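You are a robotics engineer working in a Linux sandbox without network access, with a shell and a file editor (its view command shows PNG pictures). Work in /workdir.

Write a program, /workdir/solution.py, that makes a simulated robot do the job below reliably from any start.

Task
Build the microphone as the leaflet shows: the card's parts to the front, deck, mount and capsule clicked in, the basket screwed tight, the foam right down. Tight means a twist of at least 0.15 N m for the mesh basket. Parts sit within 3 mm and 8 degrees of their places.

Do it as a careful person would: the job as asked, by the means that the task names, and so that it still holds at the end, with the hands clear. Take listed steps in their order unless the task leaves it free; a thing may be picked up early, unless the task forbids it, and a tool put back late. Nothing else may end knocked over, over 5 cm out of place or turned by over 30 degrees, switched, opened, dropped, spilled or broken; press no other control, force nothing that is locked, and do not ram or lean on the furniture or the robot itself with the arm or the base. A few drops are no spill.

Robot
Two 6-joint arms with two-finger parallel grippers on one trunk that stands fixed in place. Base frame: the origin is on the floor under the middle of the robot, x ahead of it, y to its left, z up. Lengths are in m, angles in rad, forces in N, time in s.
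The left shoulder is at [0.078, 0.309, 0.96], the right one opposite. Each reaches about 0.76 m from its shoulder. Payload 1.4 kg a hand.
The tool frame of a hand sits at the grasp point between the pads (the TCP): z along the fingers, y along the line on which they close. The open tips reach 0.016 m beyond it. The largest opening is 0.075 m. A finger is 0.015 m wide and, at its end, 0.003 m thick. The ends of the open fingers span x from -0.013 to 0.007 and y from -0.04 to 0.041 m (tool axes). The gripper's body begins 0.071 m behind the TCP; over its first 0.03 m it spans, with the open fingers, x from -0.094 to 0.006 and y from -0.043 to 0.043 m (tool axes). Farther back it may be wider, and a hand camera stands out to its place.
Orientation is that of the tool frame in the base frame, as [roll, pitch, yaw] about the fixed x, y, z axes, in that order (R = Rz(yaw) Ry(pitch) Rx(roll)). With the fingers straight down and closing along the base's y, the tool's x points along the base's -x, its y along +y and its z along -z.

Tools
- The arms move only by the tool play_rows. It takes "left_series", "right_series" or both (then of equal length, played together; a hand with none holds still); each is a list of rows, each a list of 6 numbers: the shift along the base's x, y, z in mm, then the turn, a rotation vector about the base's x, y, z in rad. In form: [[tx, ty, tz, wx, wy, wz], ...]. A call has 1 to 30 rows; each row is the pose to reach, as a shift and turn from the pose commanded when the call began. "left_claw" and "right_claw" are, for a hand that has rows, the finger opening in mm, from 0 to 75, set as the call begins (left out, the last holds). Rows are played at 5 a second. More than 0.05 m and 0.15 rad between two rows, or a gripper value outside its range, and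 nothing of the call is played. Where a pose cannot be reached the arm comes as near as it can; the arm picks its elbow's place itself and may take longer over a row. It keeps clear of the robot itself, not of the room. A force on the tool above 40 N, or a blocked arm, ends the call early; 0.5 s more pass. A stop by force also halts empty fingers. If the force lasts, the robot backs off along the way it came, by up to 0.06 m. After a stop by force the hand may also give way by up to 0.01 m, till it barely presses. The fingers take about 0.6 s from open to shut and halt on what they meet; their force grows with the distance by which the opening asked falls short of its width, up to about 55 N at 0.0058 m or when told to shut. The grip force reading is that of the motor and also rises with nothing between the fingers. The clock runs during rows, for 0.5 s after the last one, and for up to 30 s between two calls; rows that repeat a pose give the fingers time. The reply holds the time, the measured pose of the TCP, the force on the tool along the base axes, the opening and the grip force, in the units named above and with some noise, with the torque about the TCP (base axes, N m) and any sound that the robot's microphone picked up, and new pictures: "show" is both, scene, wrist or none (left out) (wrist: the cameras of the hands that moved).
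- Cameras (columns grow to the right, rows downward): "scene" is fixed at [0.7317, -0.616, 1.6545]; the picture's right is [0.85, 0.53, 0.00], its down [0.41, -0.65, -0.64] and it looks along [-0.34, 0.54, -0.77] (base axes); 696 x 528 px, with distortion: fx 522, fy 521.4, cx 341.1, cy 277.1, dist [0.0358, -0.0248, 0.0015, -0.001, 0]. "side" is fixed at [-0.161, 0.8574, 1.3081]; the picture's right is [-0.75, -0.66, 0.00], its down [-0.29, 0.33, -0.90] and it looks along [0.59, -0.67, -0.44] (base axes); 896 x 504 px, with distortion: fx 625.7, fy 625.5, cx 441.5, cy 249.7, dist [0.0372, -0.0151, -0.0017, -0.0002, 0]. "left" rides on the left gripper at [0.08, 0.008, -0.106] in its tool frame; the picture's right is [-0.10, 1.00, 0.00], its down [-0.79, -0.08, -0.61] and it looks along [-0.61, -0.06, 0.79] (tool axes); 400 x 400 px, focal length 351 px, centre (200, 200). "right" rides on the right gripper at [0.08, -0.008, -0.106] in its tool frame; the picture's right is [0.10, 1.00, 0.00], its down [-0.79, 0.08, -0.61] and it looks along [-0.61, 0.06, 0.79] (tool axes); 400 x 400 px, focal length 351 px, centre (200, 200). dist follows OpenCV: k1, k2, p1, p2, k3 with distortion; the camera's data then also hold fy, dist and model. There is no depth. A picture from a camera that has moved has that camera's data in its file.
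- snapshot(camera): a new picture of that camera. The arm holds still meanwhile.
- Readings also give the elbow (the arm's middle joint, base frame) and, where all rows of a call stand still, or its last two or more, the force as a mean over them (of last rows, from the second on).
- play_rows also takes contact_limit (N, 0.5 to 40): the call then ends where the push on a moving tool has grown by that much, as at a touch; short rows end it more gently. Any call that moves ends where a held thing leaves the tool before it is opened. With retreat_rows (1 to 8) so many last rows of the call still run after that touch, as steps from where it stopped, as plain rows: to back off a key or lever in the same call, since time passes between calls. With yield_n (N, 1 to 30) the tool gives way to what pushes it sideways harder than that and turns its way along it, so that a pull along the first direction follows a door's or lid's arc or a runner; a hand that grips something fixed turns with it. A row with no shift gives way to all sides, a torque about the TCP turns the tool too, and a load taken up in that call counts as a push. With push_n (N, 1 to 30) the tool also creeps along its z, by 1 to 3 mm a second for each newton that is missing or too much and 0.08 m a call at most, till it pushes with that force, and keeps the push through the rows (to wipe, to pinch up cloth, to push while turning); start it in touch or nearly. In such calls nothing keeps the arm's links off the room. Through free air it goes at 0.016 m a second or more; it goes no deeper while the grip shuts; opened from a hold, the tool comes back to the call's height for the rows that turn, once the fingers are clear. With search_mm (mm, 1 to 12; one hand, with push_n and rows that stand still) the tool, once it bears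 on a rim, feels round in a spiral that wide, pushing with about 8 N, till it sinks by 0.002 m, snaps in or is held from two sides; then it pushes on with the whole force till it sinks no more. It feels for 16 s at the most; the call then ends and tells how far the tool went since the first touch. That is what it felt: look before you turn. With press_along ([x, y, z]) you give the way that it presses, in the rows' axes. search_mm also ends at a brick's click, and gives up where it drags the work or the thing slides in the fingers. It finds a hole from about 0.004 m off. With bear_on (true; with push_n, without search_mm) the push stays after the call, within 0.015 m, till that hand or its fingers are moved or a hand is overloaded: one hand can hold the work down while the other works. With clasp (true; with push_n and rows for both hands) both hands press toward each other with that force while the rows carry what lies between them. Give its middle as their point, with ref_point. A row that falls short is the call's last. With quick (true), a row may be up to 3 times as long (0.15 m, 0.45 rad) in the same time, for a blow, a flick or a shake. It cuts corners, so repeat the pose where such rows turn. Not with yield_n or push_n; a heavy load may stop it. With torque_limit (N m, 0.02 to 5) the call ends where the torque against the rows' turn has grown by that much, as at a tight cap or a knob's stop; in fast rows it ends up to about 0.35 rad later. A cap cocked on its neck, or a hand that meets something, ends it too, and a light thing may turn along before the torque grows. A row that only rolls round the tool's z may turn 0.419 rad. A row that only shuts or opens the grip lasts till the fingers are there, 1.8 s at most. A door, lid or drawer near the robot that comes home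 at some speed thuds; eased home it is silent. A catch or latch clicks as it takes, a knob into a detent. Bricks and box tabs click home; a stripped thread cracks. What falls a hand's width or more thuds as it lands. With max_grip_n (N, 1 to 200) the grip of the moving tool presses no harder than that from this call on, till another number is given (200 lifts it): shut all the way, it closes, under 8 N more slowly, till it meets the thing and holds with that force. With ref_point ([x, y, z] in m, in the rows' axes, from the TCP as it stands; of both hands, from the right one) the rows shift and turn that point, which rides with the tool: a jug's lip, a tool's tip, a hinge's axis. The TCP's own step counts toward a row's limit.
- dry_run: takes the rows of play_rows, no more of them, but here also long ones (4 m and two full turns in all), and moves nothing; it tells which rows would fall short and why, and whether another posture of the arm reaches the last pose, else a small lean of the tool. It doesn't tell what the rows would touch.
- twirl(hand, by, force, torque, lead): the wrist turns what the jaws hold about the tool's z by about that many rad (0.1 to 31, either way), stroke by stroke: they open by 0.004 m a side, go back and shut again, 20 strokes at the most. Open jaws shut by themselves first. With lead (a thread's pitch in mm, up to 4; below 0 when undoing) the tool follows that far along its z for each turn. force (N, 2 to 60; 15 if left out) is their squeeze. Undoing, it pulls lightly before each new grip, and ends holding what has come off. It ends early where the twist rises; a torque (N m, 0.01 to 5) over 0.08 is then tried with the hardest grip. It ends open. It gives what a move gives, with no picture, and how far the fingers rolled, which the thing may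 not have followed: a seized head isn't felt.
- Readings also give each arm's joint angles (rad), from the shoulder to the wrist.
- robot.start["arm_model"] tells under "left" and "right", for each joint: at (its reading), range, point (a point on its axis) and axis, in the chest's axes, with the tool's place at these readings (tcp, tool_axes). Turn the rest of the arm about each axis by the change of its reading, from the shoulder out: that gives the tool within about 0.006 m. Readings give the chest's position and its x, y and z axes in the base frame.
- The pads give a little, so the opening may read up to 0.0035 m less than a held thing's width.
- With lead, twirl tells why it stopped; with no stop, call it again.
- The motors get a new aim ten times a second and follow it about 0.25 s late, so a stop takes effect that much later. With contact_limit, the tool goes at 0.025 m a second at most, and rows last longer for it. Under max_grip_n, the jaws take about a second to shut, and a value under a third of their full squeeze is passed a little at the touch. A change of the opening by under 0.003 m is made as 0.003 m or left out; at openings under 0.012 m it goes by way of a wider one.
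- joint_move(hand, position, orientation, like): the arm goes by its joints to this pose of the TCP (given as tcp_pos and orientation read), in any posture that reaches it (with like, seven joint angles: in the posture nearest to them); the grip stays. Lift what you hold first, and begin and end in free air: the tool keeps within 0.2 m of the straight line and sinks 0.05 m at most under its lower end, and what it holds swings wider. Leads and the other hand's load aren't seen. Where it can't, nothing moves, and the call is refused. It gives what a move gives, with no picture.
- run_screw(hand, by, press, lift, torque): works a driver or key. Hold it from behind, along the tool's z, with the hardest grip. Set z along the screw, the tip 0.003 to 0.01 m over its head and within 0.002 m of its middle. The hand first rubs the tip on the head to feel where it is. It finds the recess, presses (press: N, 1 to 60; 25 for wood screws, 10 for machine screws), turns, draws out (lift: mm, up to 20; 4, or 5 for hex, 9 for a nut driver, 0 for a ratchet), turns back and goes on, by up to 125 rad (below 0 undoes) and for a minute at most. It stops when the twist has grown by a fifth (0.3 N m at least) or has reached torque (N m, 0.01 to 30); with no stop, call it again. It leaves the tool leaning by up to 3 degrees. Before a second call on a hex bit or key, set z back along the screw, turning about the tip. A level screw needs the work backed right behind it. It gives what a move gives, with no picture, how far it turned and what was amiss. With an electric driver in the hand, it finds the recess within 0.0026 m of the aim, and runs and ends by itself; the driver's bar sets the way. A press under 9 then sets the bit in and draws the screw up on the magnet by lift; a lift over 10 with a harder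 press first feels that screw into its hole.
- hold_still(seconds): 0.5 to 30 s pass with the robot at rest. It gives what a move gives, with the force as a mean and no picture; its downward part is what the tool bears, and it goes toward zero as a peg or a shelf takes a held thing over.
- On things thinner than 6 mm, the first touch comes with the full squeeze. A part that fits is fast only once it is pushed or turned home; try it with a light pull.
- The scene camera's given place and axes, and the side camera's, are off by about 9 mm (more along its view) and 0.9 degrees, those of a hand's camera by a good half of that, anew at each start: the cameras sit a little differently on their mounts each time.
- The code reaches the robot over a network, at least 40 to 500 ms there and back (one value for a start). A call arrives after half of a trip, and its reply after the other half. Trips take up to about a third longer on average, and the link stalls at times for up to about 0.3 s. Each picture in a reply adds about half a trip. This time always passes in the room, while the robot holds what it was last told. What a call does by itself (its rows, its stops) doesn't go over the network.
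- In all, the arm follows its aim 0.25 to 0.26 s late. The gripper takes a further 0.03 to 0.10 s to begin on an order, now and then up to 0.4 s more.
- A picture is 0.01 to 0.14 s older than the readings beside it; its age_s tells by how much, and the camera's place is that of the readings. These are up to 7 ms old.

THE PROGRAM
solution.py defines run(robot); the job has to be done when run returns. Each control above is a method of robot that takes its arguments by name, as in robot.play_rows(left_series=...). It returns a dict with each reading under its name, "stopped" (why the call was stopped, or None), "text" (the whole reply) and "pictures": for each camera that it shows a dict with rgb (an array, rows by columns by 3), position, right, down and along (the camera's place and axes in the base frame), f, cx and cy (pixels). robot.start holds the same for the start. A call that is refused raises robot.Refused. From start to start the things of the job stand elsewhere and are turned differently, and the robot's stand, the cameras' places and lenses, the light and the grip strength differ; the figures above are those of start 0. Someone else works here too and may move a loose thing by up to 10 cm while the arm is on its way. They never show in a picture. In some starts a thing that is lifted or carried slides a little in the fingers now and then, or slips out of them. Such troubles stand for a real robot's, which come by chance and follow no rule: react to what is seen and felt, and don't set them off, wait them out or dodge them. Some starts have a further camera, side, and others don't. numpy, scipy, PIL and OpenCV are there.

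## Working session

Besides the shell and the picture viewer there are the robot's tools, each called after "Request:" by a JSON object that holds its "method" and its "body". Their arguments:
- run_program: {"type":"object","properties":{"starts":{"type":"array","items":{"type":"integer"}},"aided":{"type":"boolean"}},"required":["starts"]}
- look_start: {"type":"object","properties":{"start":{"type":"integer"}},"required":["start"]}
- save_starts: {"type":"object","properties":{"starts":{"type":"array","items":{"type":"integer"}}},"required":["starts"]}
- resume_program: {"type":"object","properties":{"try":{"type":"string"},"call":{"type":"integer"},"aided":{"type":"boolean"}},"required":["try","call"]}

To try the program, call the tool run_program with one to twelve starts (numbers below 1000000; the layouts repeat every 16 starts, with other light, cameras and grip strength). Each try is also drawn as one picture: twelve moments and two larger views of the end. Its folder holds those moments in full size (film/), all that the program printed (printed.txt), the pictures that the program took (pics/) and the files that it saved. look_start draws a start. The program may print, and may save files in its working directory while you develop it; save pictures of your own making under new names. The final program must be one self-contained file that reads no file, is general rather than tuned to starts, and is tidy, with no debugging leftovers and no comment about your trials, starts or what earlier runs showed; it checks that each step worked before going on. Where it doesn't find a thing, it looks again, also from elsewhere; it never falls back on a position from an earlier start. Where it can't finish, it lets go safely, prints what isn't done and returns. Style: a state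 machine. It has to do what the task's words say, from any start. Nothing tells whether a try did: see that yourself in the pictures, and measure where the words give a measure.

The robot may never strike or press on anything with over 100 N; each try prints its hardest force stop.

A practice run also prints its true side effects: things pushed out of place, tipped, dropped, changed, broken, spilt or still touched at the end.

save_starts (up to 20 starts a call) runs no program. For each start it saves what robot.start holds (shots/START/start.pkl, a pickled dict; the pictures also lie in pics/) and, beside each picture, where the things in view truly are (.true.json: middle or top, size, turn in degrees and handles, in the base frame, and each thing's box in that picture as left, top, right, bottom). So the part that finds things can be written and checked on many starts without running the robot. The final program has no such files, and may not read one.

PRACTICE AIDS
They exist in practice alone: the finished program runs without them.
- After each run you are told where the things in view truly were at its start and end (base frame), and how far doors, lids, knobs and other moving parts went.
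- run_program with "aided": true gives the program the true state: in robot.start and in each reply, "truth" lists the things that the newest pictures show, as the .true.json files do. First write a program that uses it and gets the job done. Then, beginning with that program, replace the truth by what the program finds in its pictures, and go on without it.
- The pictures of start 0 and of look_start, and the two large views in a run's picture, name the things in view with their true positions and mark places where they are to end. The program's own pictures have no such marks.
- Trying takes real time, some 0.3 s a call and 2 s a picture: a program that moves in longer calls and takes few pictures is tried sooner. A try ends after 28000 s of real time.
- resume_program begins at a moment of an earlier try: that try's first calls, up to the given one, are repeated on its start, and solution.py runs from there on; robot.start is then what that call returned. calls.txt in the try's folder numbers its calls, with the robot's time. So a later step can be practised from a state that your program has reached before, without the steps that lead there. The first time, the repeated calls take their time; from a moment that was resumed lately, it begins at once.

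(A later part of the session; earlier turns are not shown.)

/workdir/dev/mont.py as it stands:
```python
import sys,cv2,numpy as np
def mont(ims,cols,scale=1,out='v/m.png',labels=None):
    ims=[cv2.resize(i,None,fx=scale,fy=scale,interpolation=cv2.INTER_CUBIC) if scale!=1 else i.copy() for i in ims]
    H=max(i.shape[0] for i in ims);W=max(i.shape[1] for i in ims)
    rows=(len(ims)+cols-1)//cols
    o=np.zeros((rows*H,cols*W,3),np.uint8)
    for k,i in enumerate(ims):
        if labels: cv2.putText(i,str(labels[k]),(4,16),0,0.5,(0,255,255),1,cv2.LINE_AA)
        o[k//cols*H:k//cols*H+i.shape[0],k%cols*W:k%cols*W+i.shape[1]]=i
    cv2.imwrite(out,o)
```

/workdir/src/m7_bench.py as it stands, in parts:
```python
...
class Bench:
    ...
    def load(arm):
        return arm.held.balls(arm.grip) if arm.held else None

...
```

```bash
cd /workdir; cat src/m7*.py src/m8*.py src/m9*.py
```

```text
# ----------------------------------------------------------------------------- the bench

UNSEEN_ROOM = [TABLE_TOP, box_between((0.29, -1, 0), (1.2, 1, 0.9)), box_between((0.38, 0.15, 0), (1.2, 1, 1.03))]
BOARD_HULL = [brick(100, 280, (-50, 0)), brick(6.6, 21, (0, 24.5)).moved(frame(RACK_PLACE)),
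              brick(9, 12, (0, 11.6)).moved(frame(HOLDER_PLACE))]
AT_REST = np.array([0.004, 0.004, 0.0004, 0.004, 0.004, 0.08])
IN_HAND = np.array([0.003, 0.0005, 0.003, 0.03, 0.08, 0.03])
IN_PLACE = np.array([0.0003, 0.0003, 0.0004, 0.004, 0.004, 0.01])
SEATING = np.array([0.0007, 0.0007, 0.004, 0.03, 0.03, 0.03])
FOOT_SLIDE = np.array([0.002, 0.002, 0.0002, 0.002, 0.002, 0.03])


class Bench:
    """What is known about the things on the bench, kept up to date from the hands' cameras."""

    def __init__(self, rig):
        self.rig = rig
        self.tint = {hand: MAT_COLOUR for hand in HANDS}
        self.board = None
        self.furniture = UNSEEN_ROOM
        self.parts = kit()
        self.foot = self.parts[0]
        self.built = [self.foot]

    def holder(self, part):
        return next((arm for arm in self.rig.arms.values() if arm.held is part), None)

    def standing(self, without=()):
        """The parts whose places are known and that no hand holds."""
        return [p for p in self.parts if p.pose is not None and p not in without and not self.holder(p)]

    def blocks(self, without=()):
        return self.furniture + [block.moved(part.pose) for part in self.standing(without) for block in part.hull]

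    @staticmethod
    def load(arm):
        return arm.held.balls(arm.grip) if arm.held else None

    def body(self, arm, q=None):
        """Balls that cover an arm with what it holds."""
        balls = [finger_balls(arm.opening)[::4], hand_balls(arm)] + [self.load(arm)] * bool(arm.held)
        return placed_balls(arm, arm.joints() if q is None else q, np.vstack(balls))

    def space(self, arm, without=()):
        return Space(arm, self.blocks(without), self.body(self.rig.other(arm)), load=self.load(arm))

    def fixtures(self):
        return [fixed(self.board, BOARD), fixed(self.board @ frame(RACK_PLACE), RACK),
                fixed(self.board @ frame(HOLDER_PLACE), HOLDER)]

    def views(self, *arms):
        """New views from these arms, and the stances of both."""
        pictures = self.rig.photograph(*arms)
        stances = {arm: Stance(arm) for arm in self.rig.arms.values()}
        return [View(stances[arm], pictures[arm.hand], self.tint[arm.hand]) for arm in arms], stances

    def placings(self, stances, spreads):
        """Every part as a thing to fit: in a hand, on the foot, or at rest; spreads gives their freedom."""
        foot_shift = Unknown(FOOT_SLIDE)
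        things = {}
        for part in self.parts:
            arm = self.holder(part)
            if arm:
                things[part] = stances[arm].carrying(lambda x, grip=arm.grip: small_motion(x) @ grip,
                                                     [Unknown(spreads.get(part, IN_HAND))], part.shape)
            elif part.pose is not None:
                own = loose(part.pose, part.shape, spreads.get(part, IN_PLACE * (part is not self.foot)),
                            pivot=part.shape.centre)
                things[part] = own if part not in self.built else Placed(
                    lambda x, y, place=own.place, foot=self.foot.pose: nudged(foot, x) @ inverse(foot) @ place(y),
                    [foot_shift, *own.unknowns], part.shape)
        return things

    def examine(self, arms, parts, spreads=None, stages=(14, 7, 4, 2.5)):
        """Look from these arms and correct the poses of these parts. Returns how well each one matched."""
        views, stances = self.views(*arms)
        things = self.placings(stances, spreads or {})
        board, *fixtures = self.fixtures()
        fingers = {arm: stance.fingers() for arm, stance in stances.items()}
        matched = [things[part] for part in parts]
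        hiding = fixtures + [thing for part, thing in things.items() if part not in parts]
        sights = [(view, [board, *matched, *fingers[arm], *(fingers[self.rig.other(arm)] if len(arms) > 1 else ())],
                   hiding + ([] if len(arms) > 1 else fingers[self.rig.other(arm)])) for arm, view in zip(arms, views)]
        unknowns = [u for thing in (*(stances[arm] for arm in arms), *matched) for u in thing.unknowns]
        fit = Fit(sights, unknowns, stages)
        for arm in arms:
            arm.trim = small_motion(stances[arm].unknowns[1].value)
        for part, thing in things.items():
            arm = self.holder(part)
            if arm:
                arm.grip = inverse(stances[arm].pose()) @ thing.pose()
            else:
                part.pose = thing.pose()
        self.last = fit, sights
        return {part: fit.agreement(things[part]) for part in parts}


# ----------------------------------------------------------------------------- choosing holds

LOOKING_OPENING, SPARE_OPENING, RELEASE_OPENING = 0.018, 0.007, 0.008
STANDOFF, LIFT, HOVER = 0.05, 0.04, 0.012
STEEPEST_PUSH = np.radians(31)


def backed_off(tools, distance):
    """Tool poses drawn away from a part, half upward and half backward."""
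    return shifted(tools, unit(Z - tools[..., :3, 2]) * distance)


class Transfer:
    """An arm, one of a part's holds, and where the part goes with it: to a pose, or home by one of its turns."""

    def __init__(self, arm, part, hold, cost, goal=None, turn=np.eye(4), through=False):
        self.arm, self.part, self.cost, self.goal, self.turn, self.through = arm, part, cost, goal, turn, through
        self.hold, self.width, self.tilt = turn @ part.holds[hold], part.widths[hold], part.tilts[hold]


class Chooser:
    """Finds the arm and the hold for a part's next move."""

    def __init__(self, bench, part):
        self.bench, self.part = bench, part
        self.arms = list(bench.rig.arms.values())
        self.blocks = bench.blocks([part])

    def _rate(self, arm, stages, wanted):
        """What it costs to pass through the stages, each a table of tool poses by hold with the fingers' play."""
        solved = [arm.solve(tools) for tools, _ in stages]
        room = np.min([room for _, room in solved], 0)
        usable = wanted & (room > 0.08)
        gap = np.full(room.shape, 0.02)
        for (q, _), (_, play) in zip(solved, stages):
            for width in np.unique(self.part.widths):
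                rows = usable & (self.part.widths == width)
                if rows.any():
                    space = Space(arm, self.blocks, opening=min(width + play, WIDE_OPEN))
                    gap[rows] = np.minimum(gap[rows], space.clearance(q[rows]))
            usable &= gap > 0.0008
        return np.where(usable, 0.12 / np.maximum(room, 0.08) + 0.002 / (np.abs(gap) + 0.002), np.inf)

    def resting(self, arm, poses, wanted=True):
        """Costs of taking the part up from these poses, or of putting it down there, by pose and hold."""
        tools = poses[:, None] @ self.part.holds
        stages = [(tools, SPARE_OPENING), (backed_off(tools, 0.012), SPARE_OPENING),
                  (backed_off(tools, 0.028), SPARE_OPENING), (backed_off(tools, STANDOFF), LOOKING_OPENING),
                  (shifted(tools, Z * LIFT), 0)]
        return self._rate(arm, stages, wanted) + self.part.penalties + 0.5 * (1 + tools[..., 2, 2])

    def homing(self, arm, wanted=True):
        """Costs of bringing the part to its home, by turn and hold, and which of them can press it right in."""
        part = self.part
        tools = (part.home() @ part.turns)[:, None] @ part.holds
        lean = np.arccos(np.clip(-tools[..., 2, 2], -1, 1))
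        upright = wanted & ((part.turns[:, None] @ part.holds)[..., 2, 3] > part.shape.centre[2] - 0.012)
        costs = []
        for rise, allowed in ((0, upright & (lean < STEEPEST_PUSH)), (part.engaged, upright)):
            low = shifted(tools, Z * rise)
            stages = [(low, 0), (low, RELEASE_OPENING), (backed_off(low, 0.04), RELEASE_OPENING),
                      (shifted(tools, Z * (part.entry + HOVER)), 0)]
            costs.append(self._rate(arm, stages, allowed) + 1.5 * np.minimum(lean, 0.8) ** 2)
        through = np.isfinite(costs[0])
        return np.where(through, costs[0], costs[1] + 3), through

    def straight_home(self, pose):
        best = None
        for arm in self.arms:
            taking = self.resting(arm, pose[None])[0]
            costs, through = self.homing(arm, np.isfinite(taking))
            turn, hold = np.unravel_index((costs + taking).argmin(), costs.shape)
            cost = costs[turn, hold] + taking[hold]
            if cost < (best.cost if best else np.inf):
                best = Transfer(arm, self.part, hold, cost, turn=self.part.turns[turn], through=through[turn, hold])
        return best

    def to_one_of(self, poses, costs):
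        """The cheapest way to put the part down in one of these poses, which have costs of their own."""
        best = None
        for arm in self.arms:
            taking = self.resting(arm, self.part.pose[None])[0]
            total = self.resting(arm, poses, np.isfinite(taking) & np.isfinite(costs)[:, None]) + taking + costs[:, None]
            goal, hold = np.unravel_index(total.argmin(), total.shape)
            if total[goal, hold] < (best.cost if best else np.inf):
                best = Transfer(arm, self.part, hold, total[goal, hold], poses[goal])
        return best

    def room_at(self, poses):
        """How far the part would stay from the things round it, in each of these poses on the mat."""
        points = transform(poses, self.part.skin)
        raised = np.maximum(points, [-1, -1, MAT + 0.004])
        return np.min([block.distance(raised).min(-1) for block in self.blocks if block.top() > MAT + 0.003], 0)

    def spots(self, poses):
        """The poses, each moved to a few places on the mat that are well apart and have room for it."""
        x, y = grid(np.linspace(-0.06, 0.06, 5), np.linspace(-0.24, 0.24, 25))
        places = frame(transform(self.bench.board, np.c_[x, y, 0 * x]))
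        chosen = []
        for pose in poses:
            options = places @ pose
            corners = transform(inverse(self.bench.board) @ options, self.part.skin)
            merit = np.minimum(self.room_at(options), 0.04) - 0.05 * norm(places[:, :2, 3] - (0.35, 0))
            merit[(self.room_at(options) < 0.012) | (np.abs(corners[..., :2]) > MAT_HALF).any((1, 2))] = -np.inf
            for _ in range(8):
                if np.isfinite(merit.max()):
                    chosen.append(options[merit.argmax()])
                    merit[norm(options[:, :3, 3] - chosen[-1][:3, 3]) < 0.05] = -np.inf
        return np.reshape(chosen, (-1, 4, 4))

    def by_way_of_the_mat(self):
        """A move to a pose on the mat from which the part can go straight home."""
        part = self.part
        yaws = [ALL_ROUND[:1 if rest[2, 2] > 0.9 and len(part.turns) > 2 else None] for rest in part.rests]
        poses = self.spots(np.vstack([turned(Z, yaw) @ rest for yaw, rest in zip(yaws, part.rests)]))
        onward = np.full(len(poses), np.inf)
        for arm in self.arms if len(poses) else ():
            homing = self.homing(arm)[0].min(0)
            onward = np.minimum(onward, (self.resting(arm, poses, np.isfinite(homing)) + homing).min(1))
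        return self.to_one_of(poses, onward) if np.isfinite(onward).any() else None

    def foot_move(self, yaw):
        """A move of the foot toward a yaw on the board and the place that both arms reach best; None if it is there."""
        foot, board = self.part, self.bench.board

        def drawback(poses):
            far = norm(poses[..., None, :2, 3] - np.array([SHOULDER[hand][:2] for hand in HANDS]))
            askew = np.abs(wrapped(heading((inverse(board) @ poses)[..., :2, 0]) - yaw))
            return 25 * far.max(-1) + 10 * far.min(-1) + 4 * askew + 25 * np.maximum(0.03 - self.room_at(poses), 0)

        x, y = grid(np.linspace(-0.035, 0.035, 6), np.linspace(-0.08, 0.08, 11))
        places = board @ frame(np.c_[x, y, 0 * x], about(Z, yaw))
        places = places[self.room_at(places) > 0.009]
        if not len(places):
            return None
        places = places[np.argsort(drawback(places))[:12]]
        poses = (places[:, None] @ turned(Z, np.radians(np.arange(-120, 121, 15)))).reshape(-1, 4, 4)
        gains = drawback(foot.pose) - drawback(poses)
        return self.to_one_of(poses, np.where(gains > 0.8, -gains, np.inf))


# ----------------------------------------------------------------------------- handling

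PARKED = {hand: frame((0.24, 0.38 * np.sign(SHOULDER[hand][1]), 1.0), tool_axes(0, 0.1)) for hand in HANDS}


class Hands:
    """The things that the arms can do with a part."""

    def __init__(self, bench):
        self.bench, self.rig = bench, bench.rig

    def go(self, arm, q, without=(), clear_way=True):
        """Move by a free route; the other arm makes way if it has to."""
        route = self.bench.space(arm, without).route(arm.joints(), q)
        if route is None and clear_way:
            self.park(self.rig.other(arm))
            route = self.bench.space(arm, without).route(arm.joints(), q)
        if route is None:
            raise Trouble("there is no free route")
        if self.rig.follow(arm, sampled(route, 0.025 if arm.held else 0.04)):
            raise Trouble("a move was stopped")

    def reach(self, arm, pose):
        q, room = arm.solve(pose)
        if room < 0:
            raise Trouble("a pose is out of reach")
        self.go(arm, q)

    def park(self, arm):
        q = arm.solve(PARKED[arm.hand])[0]
        if travel(arm.joints(), q) > 0.03:
            self.go(arm, q, clear_way=False)

    def watch(self, arm, point, poses):
        """Bring the other hand's camera to see a point from aside, clear of this arm at these poses."""
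        watcher = self.rig.other(arm)
        q, sight = camera_poses(watcher, point, (0.15, 0.27), (200, 150), 5000)
        eyes = (watcher.pose(q) @ watcher.camera_seat())[:, :3, 3]
        bodies = [self.bench.body(arm, arm.solve(pose)[0]) for pose in poses]
        other = tuple(np.concatenate(part) for part in zip(*bodies))
        own_sight = unit((point - transform(poses[0], arm.camera_seat()[:3, 3]))[:2])
        cost = (8 * norm(eyes - point) + 2.5 * (unit(sight[:, :2]) @ own_sight) ** 2 + 4 * (sight[:, 2] + 0.42) ** 2
                + 0.5 * travel(watcher.joints(), q))
        order = np.argsort(cost)
        order = order[Space(watcher, self.bench.blocks(), other).clearance(q[order]) > 0.02]
        if not len(order):
            raise Trouble("the other hand finds no place to look from")
        self.go(watcher, q[order[0]], clear_way=False)
        return watcher

    def take(self, move):
        """Grip a part with the hold chosen for a move."""
        arm, part = move.arm, move.part
        part.pose = part.pose @ inverse(move.turn)
        self.rig.grip(arm, move.width + LOOKING_OPENING)
        self.reach(arm, backed_off(part.pose @ move.hold, STANDOFF))
        seated = part in self.bench.built and part is not self.bench.foot
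        print('seen', self.bench.examine([arm], [part], {part: SEATING if seated else AT_REST})[part])
        tool = part.pose @ move.hold
        q = arm.solve(backed_off(tool, np.array([[0], [0.015]])))[0]
        spares = np.array([LOOKING_OPENING, 0.014, 0.01, SPARE_OPENING])
        gaps = np.array([Space(arm, self.bench.blocks([part]), opening=min(move.width + spare, WIDE_OPEN)).clearance(q).min()
                         for spare in spares])
        spare = spares[np.argmax(gaps >= np.minimum(0.3 * spares, gaps[-1] - 0.0003))]
        self.rig.grip(arm, move.width + spare)
        self.rig.glide(arm, backed_off(tool, 0.018))
        self.rig.settle(arm, backed_off(tool, 0.016), Z * 0.01, 0.001)
        self.rig.glide(arm, backed_off(tool, 0.001), 0.004)
        print('spare', spare, 'settled', self.rig.settle(arm, tool, Z * 0.01, 0.0008) * 1e3)
        grip = inverse(arm.pose()) @ part.pose
        self.rig.grip(arm, 0, part.squeeze)
        print('width', arm.opening, move.width)
        if abs(arm.opening - move.width + 0.001) > 0.004:
            raise Trouble(f"the fingers missed the {part.name}")
        arm.held, arm.grip = part, shifted(grip, -Y * transform(grip, move.hold[:3, 3])[1])

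    def lift(self, arm, height=LIFT):
        arm.burden = arm.held.weight
        if self.rig.glide(arm, shifted(arm.pose(), Z * height), 0.006, free=False):
            raise Trouble("a move was stopped")

    def let_go(self, arm, play=RELEASE_OPENING):
        part = arm.held
        self.rig.relax(arm)
        part.pose = arm.pose() @ arm.grip
        self.rig.grip(arm, arm.opening + play + 0.001)
        arm.held = None
        self.rig.glide(arm, backed_off(arm.pose(), 0.04), 0.007)

    def put(self, arm, pose):
        """Set the held part down."""
        part = arm.held
        self.reach(arm, shifted(pose @ inverse(arm.grip), Z * 0.025))
        print('over', difference(arm.pose() @ arm.grip, pose) * 1e3, arm.force)
        if part is not self.bench.foot:
            print('held', self.bench.examine([arm], [part])[part])
        tool = pose @ inverse(arm.grip)
        self.rig.glide(arm, shifted(tool, Z * 0.008), 0.005)
        self.rig.settle(arm, shifted(tool, Z * 0.006), arm.grip[:3, 3], 0.002, 3)
        self.rig.glide(arm, shifted(tool, -Z * 0.003), 0.002, free=False)
        self.let_go(arm)
        part.pose = frame((*part.pose[:2, 3], pose[2, 3]), pose[:3, :3])

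    @staticmethod
    def offset(arm):
        """Where the held part is, in the frame of its home."""
        return transform(inverse(arm.held.home()) @ arm.pose() @ arm.grip, ORIGIN)

    @staticmethod
    def tool_for(arm, rise):
        """The tool's pose that has the held part so far above its home."""
        return arm.held.home() @ frame(Z * rise) @ inverse(arm.grip)

    def align(self, arm, low):
        """Bring the held part just above its guide, by what both cameras see."""
        part = arm.held
        hover = self.tool_for(arm, part.entry + HOVER)
        self.reach(arm, hover)
        lowest = self.tool_for(arm, low)
        watcher = self.watch(arm, transform(part.home(), Z * part.entry), [hover, lowest, backed_off(lowest, 0.04)])
        stack = [p for p in self.bench.built if p.name != "card"]
        seen = self.bench.examine([arm, watcher], [part, *stack])
        for _ in range(4):
            print('  align', self.offset(arm) * 1e3, rotation_vector((inverse(part.home()) @ arm.pose() @ arm.grip)[:3, :3]) * 57.3, [f'{a:.2f}' for a, n in seen.values()])
            if _ and norm(self.offset(arm)[:2]) < 0.0007:
                break
            if not _:
                self.rig.glide(arm, self.tool_for(arm, part.entry + 0.006), 0.004)
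            self.rig.settle(arm, self.tool_for(arm, part.entry + 0.004), arm.grip[:3, 3], 0.0004)
            seen = self.bench.examine([arm, watcher], [part, *stack], stages=(7, 4, 2.5))
        return watcher

    def press(self, arm, forces):
        """Push the held part straight down with one force after another."""
        q = arm.joints()
        lever = arm.pose()[:3, :3] @ arm.grip[:3, 3]
        push = np.array([np.r_[-Z * force, np.cross(lever, -Z * force)] for force in forces])
        return self.rig.follow(arm, [q] * len(forces), push)
```

```bash
cd /workdir; cat dev/log.py dev/aid.py dev/e7.py dev/off.py dev/t14.py
```

```text
import pickle, time
np.set_printoptions(precision=1, suppress=True, linewidth=170)
LOG = []
TAG = ['']
_call = Rig.call
def _logged(self, control, passed=None, **arguments):
    r = _call(self, control, passed, **arguments)
    LOG.append(dict(name=control, tag=TAG[0], args=arguments, reply=r,
                    arms={h: dict(motors=a.motors.copy(), slack=a.slack.copy(), command=a.command.copy(), errors=a.errors.value.copy()) for h, a in self.arms.items()}))
    if r['stopped']: print('STOP', len(LOG), TAG[0], r['stopped'])
    return r
Rig.call = _logged
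def save_log(robot, **more):
    pickle.dump(dict(start=robot.start, log=LOG, **more), open('log.pkl', 'wb'))
def truth(r):
    t = r.get('truth') or []
    t = t['things'] if isinstance(t, dict) else t
    return {x['name']: x for x in t}


NAMES={'foot':'microphone foot','card':'circuit card','tube':'body tube','deck':'capsule deck','mount':'capsule mount','capsule':'microphone capsule','basket':'mesh basket','foam':'foam hood'}
def true_pose(t,fix=np.eye(4)):
    h=t['size'][2];R=about(Z,np.radians(t['yaw']))@about(X,np.radians(t['tilt']))
    return fix@frame(t['centre'],R)@frame((0,.0057*(t['name']=='circuit card'),-h/2))
def open_view(camera, points):
    local = transform(inverse(camera), points)
    u, v = np.moveaxis(local[..., :2] / np.maximum(local[..., 2:], 1e-3) * 351 + 200, -1, 0)
    inside = (local[..., 2] > 0) & (np.abs(u - 200) < 180) & (v > 20)
    return inside & ((v < 150) | ((np.abs(u - 200) < 70) & (v < 290))), norm(local)
def aided_survey(bench,hands):
    rig=bench.rig;views=[];T=truth(rig.robot.start)
    def shot(arm):
        views.extend(bench.views(arm)[0]);T.update(truth(rig.reply))
    for arm in rig.arms.values(): rig.synchronise(arm)
    for arm in rig.arms.values(): hands.park(arm)
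    for hand, t in (('right', (.45, .0)), ('left', (.45, -.12))):
        arm = rig.arms[hand]; s = np.sign(SHOULDER[hand][1])
        q, sight = camera_poses(arm, np.array([*t, MAT]), (0.42, 0.5), (200, 110), 6000)
        cam = arm.pose(q) @ arm.camera_seat()
        cost = -(sight @ unit([.3, -s, -1.1])) * 3 + np.abs(cam[:, 2, 0]) + 10 * (bench.space(arm).clearance(q) < 0.03)
        hands.go(arm, q[cost.argmin()]);shot(arm)
        if hand == 'right': hands.park(arm)
    b=find_board(views)[0][:3,3]
    x, y = grid(np.linspace(-.13, .13, 9), np.linspace(-.39, .39, 27))
    cells = np.c_[x + b[0], y + b[1], 0 * x + .79];seen = np.zeros(len(cells))
    for hand in HANDS:
        arm = rig.arms[hand]; s = np.sign(SHOULDER[hand][1])
        q = np.vstack([camera_poses(arm, c, (0.27, 0.42), (200, 95), 300)[0] for c in cells[y * s > -.12][::7]])
        q = q[bench.space(arm).clearance(q) > 0.03]
        cam = arm.pose(q) @ arm.camera_seat()
        vis, dist = open_view(cam, cells)
        worth = vis * np.minimum(1, 0.34 / dist) ** 4 * (cam[:, 2, 3:] - .79 > .55 * dist) * np.where(y * s > -.05, 1, .3)
        for k in range(5):
            i = (worth @ 0.3 ** seen / 10 - travel(arm.joints(), q)).argmax()
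            hands.go(arm, q[i]); seen += worth[i];shot(arm)
        hands.park(arm)
    board=loose(find_board(views)[0],BOARD,[.03,.03,0,0,0,.05])
    sights=[(v,[board,*v.stance.fingers()],[]) for v in views];U=[u for v in views for u in v.stance.unknowns]
    Fit(sights,U+board.unknowns,(45,25,12,6,3))
    bench.board=board.pose()
    u,w=grid(np.arange(4,400,8),np.arange(4,LOWEST_ROW,8))
    for hand in HANDS:
        own=[s for s in sights if s[0].stance.arm.hand==hand]
        bench.tint[hand]=np.median(np.vstack([v.rgb[w,u][cast(v.rays(np.c_[u,w]),scene_in(v,th))[2]==1] for v,th,_ in own]),0)
        for v,_,_ in own: v.balance(bench.tint[hand])
    Fit(sights,U,(3,2.5)).learn(*(a.errors for a in rig.arms.values()))
    tb=T['microphone kit board'];bench.fix=bench.board@inverse(frame((*tb['centre'][:2],MAT),about(Z,np.radians(tb['yaw']+90))))
    for p in bench.parts: p.pose=true_pose(T[NAMES[p.name]],bench.fix)
    lf=T['microphone leaflet'];L=bench.fix@frame((*lf['centre'][:2],TABLE),about(Z,np.radians(lf['yaw']+90)))
    bench.furniture=[TABLE_TOP,*(b.moved(bench.board) for b in BOARD_HULL),brick((135,500),600,(-50,65)).moved(bench.board),brick(100,215,(0,270)).moved(L)]
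def dump(bench,name):
    robot=bench.rig.robot;reply=bench.rig.reply;last=bench.__dict__.pop('last',None)
    P=bench.parts;A=bench.rig.arms
    pickle.dump(dict(calls=len(LOG),tint=bench.tint,board=bench.board,fix=getattr(bench,'fix',None),furniture=[(b.pose,b.half,b.round) for b in bench.furniture],poses=[p.pose for p in P],built=[P.index(p) for p in bench.built],
      arms={h:dict({k:v for k,v in a.__dict__.items() if k not in('errors','held')},E=a.errors.__dict__,H=P.index(a.held) if a.held else None) for h,a in A.items()}),open(name+'.state','wb'))
    print('CHECKPOINT',name,len(LOG))
def restore(bench,s):
    P=bench.parts;bench.tint,bench.board,bench.fix=s['tint'],s['board'],s['fix'];bench.furniture=[Block(*b) for b in s['furniture']];bench.built=[P[i] for i in s['built']]
    for p,T in zip(P,s['poses']): p.pose=T
    for h,a in bench.rig.arms.items():
        d=dict(s['arms'][h]);a.errors.__dict__.update(d.pop('E'));k=d.pop('H');a.held=None if k is None else P[k];a.__dict__.update(d)
_examine=Bench.examine
SHOT=[0]
def _drawn(self,arms,parts,*a,**k):
    r=_examine(self,arms,parts,*a,**k);fit,sights=self.last;ims=[]
    for view,_,_ in sights:
        im=cv2.resize((255*(view.rgb[...,::-1]/255.)**.7).astype(np.uint8),None,fx=2,fy=2,interpolation=cv2.INTER_CUBIC)
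        for tr in fit.traces:
            if tr.view is view:
                loc=transform(inverse(view.camera.pose())@tr.thing.pose(),tr.points);ok=tr.support(loc,1.).max(1)>.12
                for p,o in zip(view.project(loc),ok): cv2.circle(im,tuple(np.round(((p+.5)*2-.5)*4).astype(int).tolist()),3,(0,255,0) if o else (255,0,255),-1,cv2.LINE_AA,2)
        ims.append(cv2.rotate(im[:640],cv2.ROTATE_180))
    cv2.imwrite(f'ex{len(LOG):04d}.jpg',np.hstack(ims),[1,92]);return r
Bench.examine=_drawn


def sound(rig): return [l for l in rig.reply['text'].split('\n') if 'ound' in l or 'click' in l or 'hear' in l]
def rel(bench,part):
    T=truth(bench.rig.reply);n=NAMES[part.name]
    if n in T and NAMES['foot'] in T:
        a,b=T[n],T[NAMES['foot']];print('  TRUE',part.name,(np.array(a['centre'])-b['centre'])[:2]*1e3,'z',(np.array(a['foot_top_z'])-.769)*1e3,'yaw',a['yaw']-b['yaw'],a['tilt'])
def probe(hands,arm,low,top):
    rig=hands.rig;part=arm.held;out=[]
    r=part.entry+.002
    while r>low-.0065:
        r-=.002 if (r>part.entry-.007 or r<low+.004) else min(.012,r-low-.003)
        rig.glide(arm,hands.tool_for(arm,r),.004,free=False);o=hands.offset(arm)*1e3;out.append(f'{r*1e3:.0f}:{o[2]:.1f}({o[0]:.1f},{o[1]:.1f}){sound(rig) or ""}')
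        if o[2]-r*1e3>7: break
    print('  down',' '.join(out));out=[]
    for f in range(4,top+1,4):
        st=hands.press(arm,[f-2,f]);o=hands.offset(arm)*1e3;out.append(f'{f}N:{o[2]:.1f}({o[0]:.1f},{o[1]:.1f})f{arm.force[2]:.0f}{sound(rig) or ""}')
        if sound(rig) or st: break
    rig.relax(arm);print('  push',' '.join(out),'relaxed',hands.offset(arm)*1e3)
def run(robot):
    rig=Rig(robot);bench=Bench(rig);hands=Hands(bench);foot=bench.foot
    try:
        if STATE: restore(bench,STATE)
        else: aided_survey(bench,hands);dump(bench,'survey')
        while len(bench.built)==1 and (plan:=Chooser(bench,foot).foot_move(np.pi/2*(-1 if bench.parts[1].pose[2,2]>.9 else 1))):
            hands.park(rig.other(plan.arm))
            hands.take(plan);z=plan.arm.pose()[2,3];hands.lift(plan.arm,.03);print('lifted',(plan.arm.pose()[2,3]-z)*1e3,plan.arm.force)
            hands.put(plan.arm,plan.goal)
            print(bench.examine([plan.arm],[foot],{foot:AT_REST},(25,14,7,4,2.5))[foot],difference(foot.pose,plan.goal)*1e3)
            dump(bench,'foot')
        for part in bench.parts[len(bench.built):5]:
            plan=Chooser(bench,part).straight_home(part.pose)
            if not plan:
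                plan=Chooser(bench,part).by_way_of_the_mat();print('VIA',part.name,plan.arm.hand,np.degrees(plan.tilt))
                hands.park(rig.other(plan.arm));hands.take(plan);hands.lift(plan.arm);hands.put(plan.arm,plan.goal);plan=Chooser(bench,part).straight_home(part.pose)
            arm=plan.arm;print('==',part.name,arm.hand,np.degrees(plan.tilt),plan.width,plan.through)
            hands.park(rig.other(arm));hands.take(plan);hands.lift(arm)
            low=0 if plan.through else part.engaged
            watcher=hands.align(arm,low);dump(bench,part.name+'_hover')
            probe(hands,arm,low,{'card':0,'tube':8,'foam':12,'basket':0}.get(part.name,28))
            stack=[p for p in bench.built if p.name!='card']
            bench.examine([arm,watcher],[part,*stack]);print('  seen',hands.offset(arm)*1e3);rel(bench,part)
            hands.let_go(arm);bench.built.append(part);print(sound(rig))
            if part.name=='card':
                part.pose=part.home()
            r=bench.examine([arm,watcher],[part,*stack],{part:SEATING});print('  after',difference(part.pose,part.home())*1e3,r[part]);rel(bench,part)
            dump(bench,part.name)
    finally:
        save_log(robot)
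"""Offline helpers: load the modules and logged runs."""
import glob,pickle,sys,time,os
for _f in sorted(glob.glob('/workdir/src/m*.py')): exec(compile(open(_f).read(),_f,'exec'))
sys.path.insert(0,'/workdir/dev')
from mont import mont
np.set_printoptions(precision=1,suppress=True,linewidth=190)
SURVEYS=[f'009_start{i}' for i in range(8)]+[f'010_start{i}' for i in range(24,32)]
def load(run): return pickle.load(open(f'/workdir/runs/{run}/log.pkl','rb'))
def truth(r):
    t=r.get('truth') or [];t=t['things'] if isinstance(t,dict) else t
    return {x['name']:x for x in t}
def alltruth(d):
    T=truth(d['start'])
    for l in d['log']: T.update(truth(l['reply']))
    return T
TINT=np.array([116.,93,97])
def replay(d,tags=None):
    """Arms and the views of a logged run."""
    arms={h:Arm(h,d['start']) for h in HANDS};views=[]
    for i,l in enumerate(d['log']):
        r=l['reply']
        if not r.get('pictures') or (tags and l['tag'] not in tags): continue
        st={}
        for h,a in arms.items():
            a.read(r)
            a.slack=l['arms'][h]['slack'] if 'arms' in l else BACKLASH*np.clip((a.motors-l['qc'][h])/.003,-1,1)
            st[h]=Stance(a)
        for h,p in r['pictures'].items():
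            v=View(st[h],p,TINT);v.tag=l['tag'];v.index=i;v.truth=truth(r);v.stances=st;views.append(v)
    return arms,views
def draw(view,things,hiding=(),scale=2,box=None,gamma=.7,colour=(0,255,0)):
    im=cv2.resize((255*(view.rgb[...,::-1]/255.)**gamma).astype(np.uint8),None,fx=scale,fy=scale,interpolation=cv2.INTER_CUBIC)
    sc=scene_in(view,[*things,*hiding])
    for n,t in enumerate(things):
        for tr in (trace_edges(view,t,sc,n,2.5),trace_grid(view,t,sc,n,2.5) if t.shape is BOARD else None):
            if tr is None: continue
            loc=transform(sc[n][1],tr.points);ok=tr.support(loc,1.).max(1)>.12
            for p,o in zip(view.project(loc),ok): cv2.circle(im,tuple(np.round(((p+.5)*scale-.5)*4).astype(int)),3,colour if o else (255,0,255),-1,cv2.LINE_AA,2)
    if box is not None:
        c,half=box;im=cv2.copyMakeBorder(im,*[400*scale]*4,cv2.BORDER_CONSTANT);u,v=(np.clip(np.round(c),-200,600).astype(int)+400)*scale;im=im[v-half*scale:v+half*scale,u-half*scale:u+half*scale]
    return cv2.rotate(im,cv2.ROTATE_180)
def calibrate(arms,views,b0=None,stages=(45,25,12,6,3,2.5)):
    if b0 is None: b0,score=find_board(views)
    board=loose(b0,BOARD,[.03,.03,0,0,0,.05],'board')
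    for v in views: v.fing=v.stance.fingers()
    U=[a.errors for a in arms.values()]+[v.stance.unknowns[1] for v in views]+board.unknowns
    fit=Fit([(v,[board,*v.fing],[]) for v in views],U,stages)
    return board,fit
from scipy.spatial import cKDTree
def shape_system(fit,make,params,width=.7,delta=.03):
    """Information and pull for shape parameters (mm), with the poses eliminated. make(params)->{thing name: shape}."""
    keys=list(params);base=make(params);trees=[]
    feat=lambda P,T:np.c_[P,np.abs(T)*.003]
    for k in keys:
        sh=make({**params,k:params[k]+delta});t={}
        for n,s in sh.items():
            P=np.vstack([x.points for x in s]);T=np.vstack([x.tangents for x in s]);P0=np.vstack([x.points for x in base[n]]);T0=np.vstack([x.tangents for x in base[n]])
            j=cKDTree(feat(P,T)).query(feat(P0,T0))[1];D=P[j]-P0;D-=T0*(D*T0).sum(1)[:,None];D/=delta;D[norm(D)>.004]=0
            t[n]=D
        trees.append(t)
    tree={n:cKDTree(np.vstack([x.points for x in s])) for n,s in base.items()}
    m=len(keys);n=len(fit.z);H=np.zeros((n+m,n+m));H[:n,:n]=np.eye(n);g=np.r_[fit.z,np.zeros(m)]
    for tr,(w,e,slope,rows) in zip(fit.traces,fit.equations(width)):
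        S=np.zeros((len(w),m));key=getattr(tr.thing,'key',tr.thing.name)
        if key in base:
            dd,j=tree[key].query(tr.points);sl=slope@tr.thing.pose()[:3,:3]
            S=np.array([(t[key][j]*sl).sum(1)*(dd<1e-6) for t in trees]).T
        A=np.c_[rows,S];H+=A.T@(A*w[:,None]);g+=A.T@(w*e)
    K=np.linalg.solve(H[:n,:n],H[:n,n:]).T
    return H[n:,n:]-K@H[:n,n:],g[n:]-K@g[:n]
SHAPES={'microphone foot':FOOT,'circuit card':CARD,'body tube':TUBE,'capsule deck':DECK,'capsule mount':MOUNT,'microphone capsule':CAPSULE,'mesh basket':BASKET,'foam hood':FOAM}
def true_pose(t,fix=np.eye(4),flip=1):
    h=t['size'][2];R=about(Z,np.radians(t['yaw']))@about(X,flip*np.radians(t['tilt']))
    return fix@frame(t['centre'],R)@frame((0,.0057*(t['name']=='circuit card'),-h/2))
def true_board(T):
    b=T.get('microphone kit board',dict(centre=[.514,-.121],yaw=-88));return frame((*b['centre'][:2],MAT),about(Z,np.radians(b['yaw']+90)))
class Flat(View):
    """A cached view with a fixed camera."""
    def __init__(s,c,i,tint=TINT):
        s.focal=c['f'][i];s.centre=np.array([199.5,199.5]);s.rgb=c['rgb'][i];s.camera=fixed(c['cams'][i],None);s.hand=c['hands'][i];s.tag=c['tags'][i]
        s.fing=[fixed(c['tools'][i]@frame(Y*k*c['opening'][i]/2),FINGERS[k],'finger') for k in FINGERS];s.balance(tint)
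def cached(run): return pickle.load(open(f'/workdir/cache/{run}.pkl','rb'))
def true_things(c):
    return [fixed(c['board'],BOARD,'board'),fixed(c['board']@frame(RACK_PLACE),RACK,'rack'),fixed(c['board']@frame(HOLDER_PLACE),HOLDER,'holder')]+[fixed(true_pose(c['T'][n],c['fix']),s,n) for n,s in SHAPES.items()]
def labels(v,things,step=2):
    u,w=np.meshgrid(np.arange(0,400,step),np.arange(0,LOWEST_ROW,step));px=np.c_[u.ravel(),w.ravel()]
    d,t,m,n=cast(v.rays(px),scene_in(v,things));return d.reshape(u.shape),t.reshape(u.shape),m.reshape(u.shape)
def flat_views(c):
    V=[Flat(c,i) for i in range(len(c['rgb']))]
    if 'tint' in c:
        for v in V: v.balance(c['tint'][v.hand])
    return V
# planner check on the cached surveys
exec(open('dev/off.py').read());exec(open('dev/log.py').read());exec(open('dev/aid.py').read())
class R: pass
for k,run in enumerate(SURVEYS):
    if len(sys.argv)>1 and str(k) not in sys.argv[1:]: continue
    c=cached(run);r=R();r.start=pickle.load(open(f'shots/{k}/start.pkl','rb'));rig=Rig(r);bench=Bench(rig);T=c['T'];bench.board=true_board(T)
    for p in bench.parts: p.pose=true_pose(T[NAMES[p.name]])
    lf=T['microphone leaflet'];L=frame((*lf['centre'][:2],TABLE),about(Z,np.radians(lf['yaw']+90)))
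    bench.furniture=[TABLE_TOP,*(b.moved(bench.board) for b in BOARD_HULL),brick((135,500),600,(-50,65)).moved(bench.board),brick(100,215,(0,270)).moved(L)]
    t=time.time();foot=bench.foot;out=[f'{k:2d} foot']
    for _ in range(3):
        plan=Chooser(bench,foot).foot_move(np.pi/2*(-1 if bench.parts[1].pose[2,2]>.9 else 1))
        if not plan: break
        out.append(f'{plan.arm.hand[0]}{np.degrees(plan.tilt):.0f}');foot.pose=plan.goal
    out.append(str(np.r_[foot.pose[:2,3]*100,heading(foot.pose[:2,0])*57.3].round().astype(int)))
    for p in bench.parts[1:]:
        plan=Chooser(bench,p).straight_home(p.pose)
        if not plan:
            via=Chooser(bench,p).by_way_of_the_mat()
            if via: out.append(f'[{via.arm.hand[0]}{np.degrees(via.tilt):.0f}]');p.pose=via.goal;plan=Chooser(bench,p).straight_home(p.pose)
        out.append(p.name+('' if p.pose[2,2]>.9 else '_')+' '+(f'{plan.arm.hand[0]}{np.degrees(plan.tilt):.0f}{"" if plan.through else "*"}({plan.cost:.1f})' if plan else '---'));p.pose=p.home();bench.built.append(p)
    print(' '.join(out),round(time.time()-t))
```

View /workdir/start0/pics/000_scene.png

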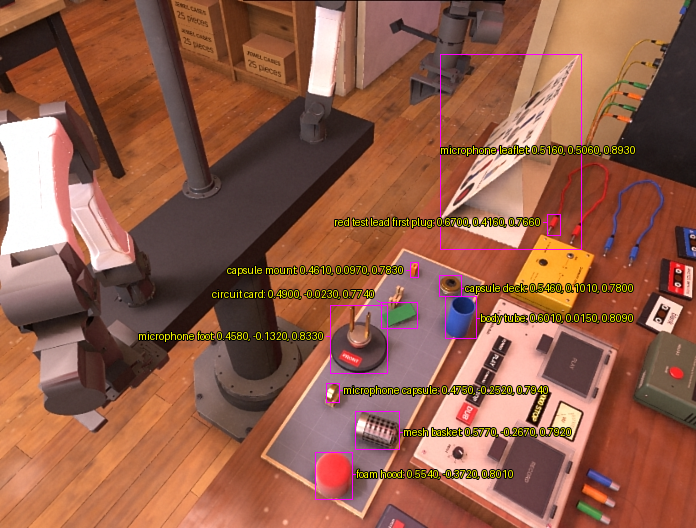

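```bash
cd /workdir; ls runs; ls runs/014_start6 | head -40; tail -30 runs/014_start6/printed.txt | cut -c1-400; python3 -c "
import json;d=json.load(open('shots/0/pics/000_scene.true.json')) if 0 else None"; ls shots/0 shots/0/pics
```

```text
002_start0
003_start0
003_start11
003_start3
004_start0
004_start3
005_start11
006_start11
008_start13
009_start0
009_start1
009_start2
009_start3
009_start4
009_start5
009_start6
009_start7
010_start24
010_start25
010_start26
010_start27
010_start28
010_start29
010_start30
010_start31
011_start6
012_start11
013_start6
014_start6
calls.txt
deck.state
deck_hover.state
ex0004.jpg
ex0013.jpg
ex0017.jpg
ex0020.jpg
ex0022.jpg
ex0024.jpg
ex0044.jpg
ex0048.jpg
ex0052.jpg
ex0061.jpg
ex0065.jpg
ex0070.jpg
ex0075.jpg
ex0090.jpg
ex0094.jpg
ex0098.jpg
ex0109.jpg
ex0112.jpg
ex0114.jpg
ex0116.jpg
ex0128.jpg
ex0132.jpg
film
film.png
log.pkl
mount.state
mount_hover.state
pics
printed.txt
solution.py
tube.state
tube_hover.state
  align [-1.8 -6.2 11.6] [-2.1  0.7 -0.8] ['0.63', '0.65', '0.89']
  align [0.6 0.4 7.3] [-0.3 -0.5 -0.3] ['0.55', '0.74', '0.94']
  align [-1.  -1.   7.9] [-0.8 -0.4 -0.6] ['0.58', '0.67', '0.90']
  align [-0.3 -0.2  8.1] [-0.5 -0.5 -1.5] ['0.56', '0.70', '0.90']
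CHECKPOINT deck_hover 75
  down 4:3.7(1.7,1.6) 2:2.9(0.1,-0.0) 0:1.5(0.5,0.4) -2:1.3(1.0,0.9) -4:-2.0(0.2,-0.2) -6:-1.9(0.1,0.1) -8:-2.5(0.5,-0.0)
  push 4N:-2.6(0.0,-0.5)f4 8N:-3.0(0.1,-1.2)f8 12N:-3.5(-0.2,-1.6)f11 16N:-4.3(-0.2,-2.1)f14 20N:-5.7(-0.8,-3.0)f19 24N:-9.2(-2.3,-5.0)f22['heard: snap'] relaxed [ 0.2 -2.3 -4.2]
  seen [-0.3 -0.  -1.9]
  TRUE deck [0. 0.] z [122. 144.] yaw 5.0 0
[]
  after [-0.2  0.3 -1.9 -2.8 15.5 -8.8] (np.float64(0.8532338308457711), 402)
  TRUE deck [0. 0.] z [122. 144.] yaw 5.0 0
CHECKPOINT deck 94
== mount left 20.0 0.016 True
seen (np.float64(0.9230769230769231), 78)
spare 0.018 settled 0.6308580991657737
width 0.0151 0.016
  align [ 2.2  1.  26.8] [ 0.3 -0.5  1.6] ['0.78', '0.90', '0.99', '0.90']
  align [-1.2  2.6 16. ] [-1.4 -0.1  0.8] ['0.68', '0.92', '1.00', '0.88']
  align [ 2.4 -1.3 15.8] [-1.1  0.2  1. ] ['0.60', '0.93', '0.99', '0.86']
  align [ 0.2 -0.1 16. ] [-0.9  1.   1. ] ['0.57', '0.94', '0.99', '0.87']
CHECKPOINT mount_hover 116
  down 13:12.9(-0.2,0.8) 11:10.9(-0.3,0.9) 9:11.0(1.0,1.0) 7:10.9(1.0,1.0) 5:10.5(1.0,1.1) 3:10.4(1.1,1.2)
  push 4N:10.4(1.0,1.2)f6 8N:9.7(0.2,1.0)f7 12N:9.3(-0.0,0.7)f13 16N:9.2(-0.1,0.6)f13 relaxed [-0.1  0.6  9.2]
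  seen [-2.2  2.5 12.2]
  TRUE mount [3. 3.] z [144. 173.] yaw 1.0 1
[]
  after [  2.8   2.1  14.  -16.9 -12.4  19.3] (np.float64(0.546875), 64)
  TRUE mount [ 1. 14.] z [144. 173.] yaw -43.0 0
CHECKPOINT mount 132
shots/0:
pics
start.pkl

shots/0/pics:
000_left.json
000_left.png
000_left.true.json
000_right.json
000_right.png
000_right.true.json
000_scene.json
000_scene.png
000_scene.true.json
000_side.json
000_side.png
000_side.true.json
```

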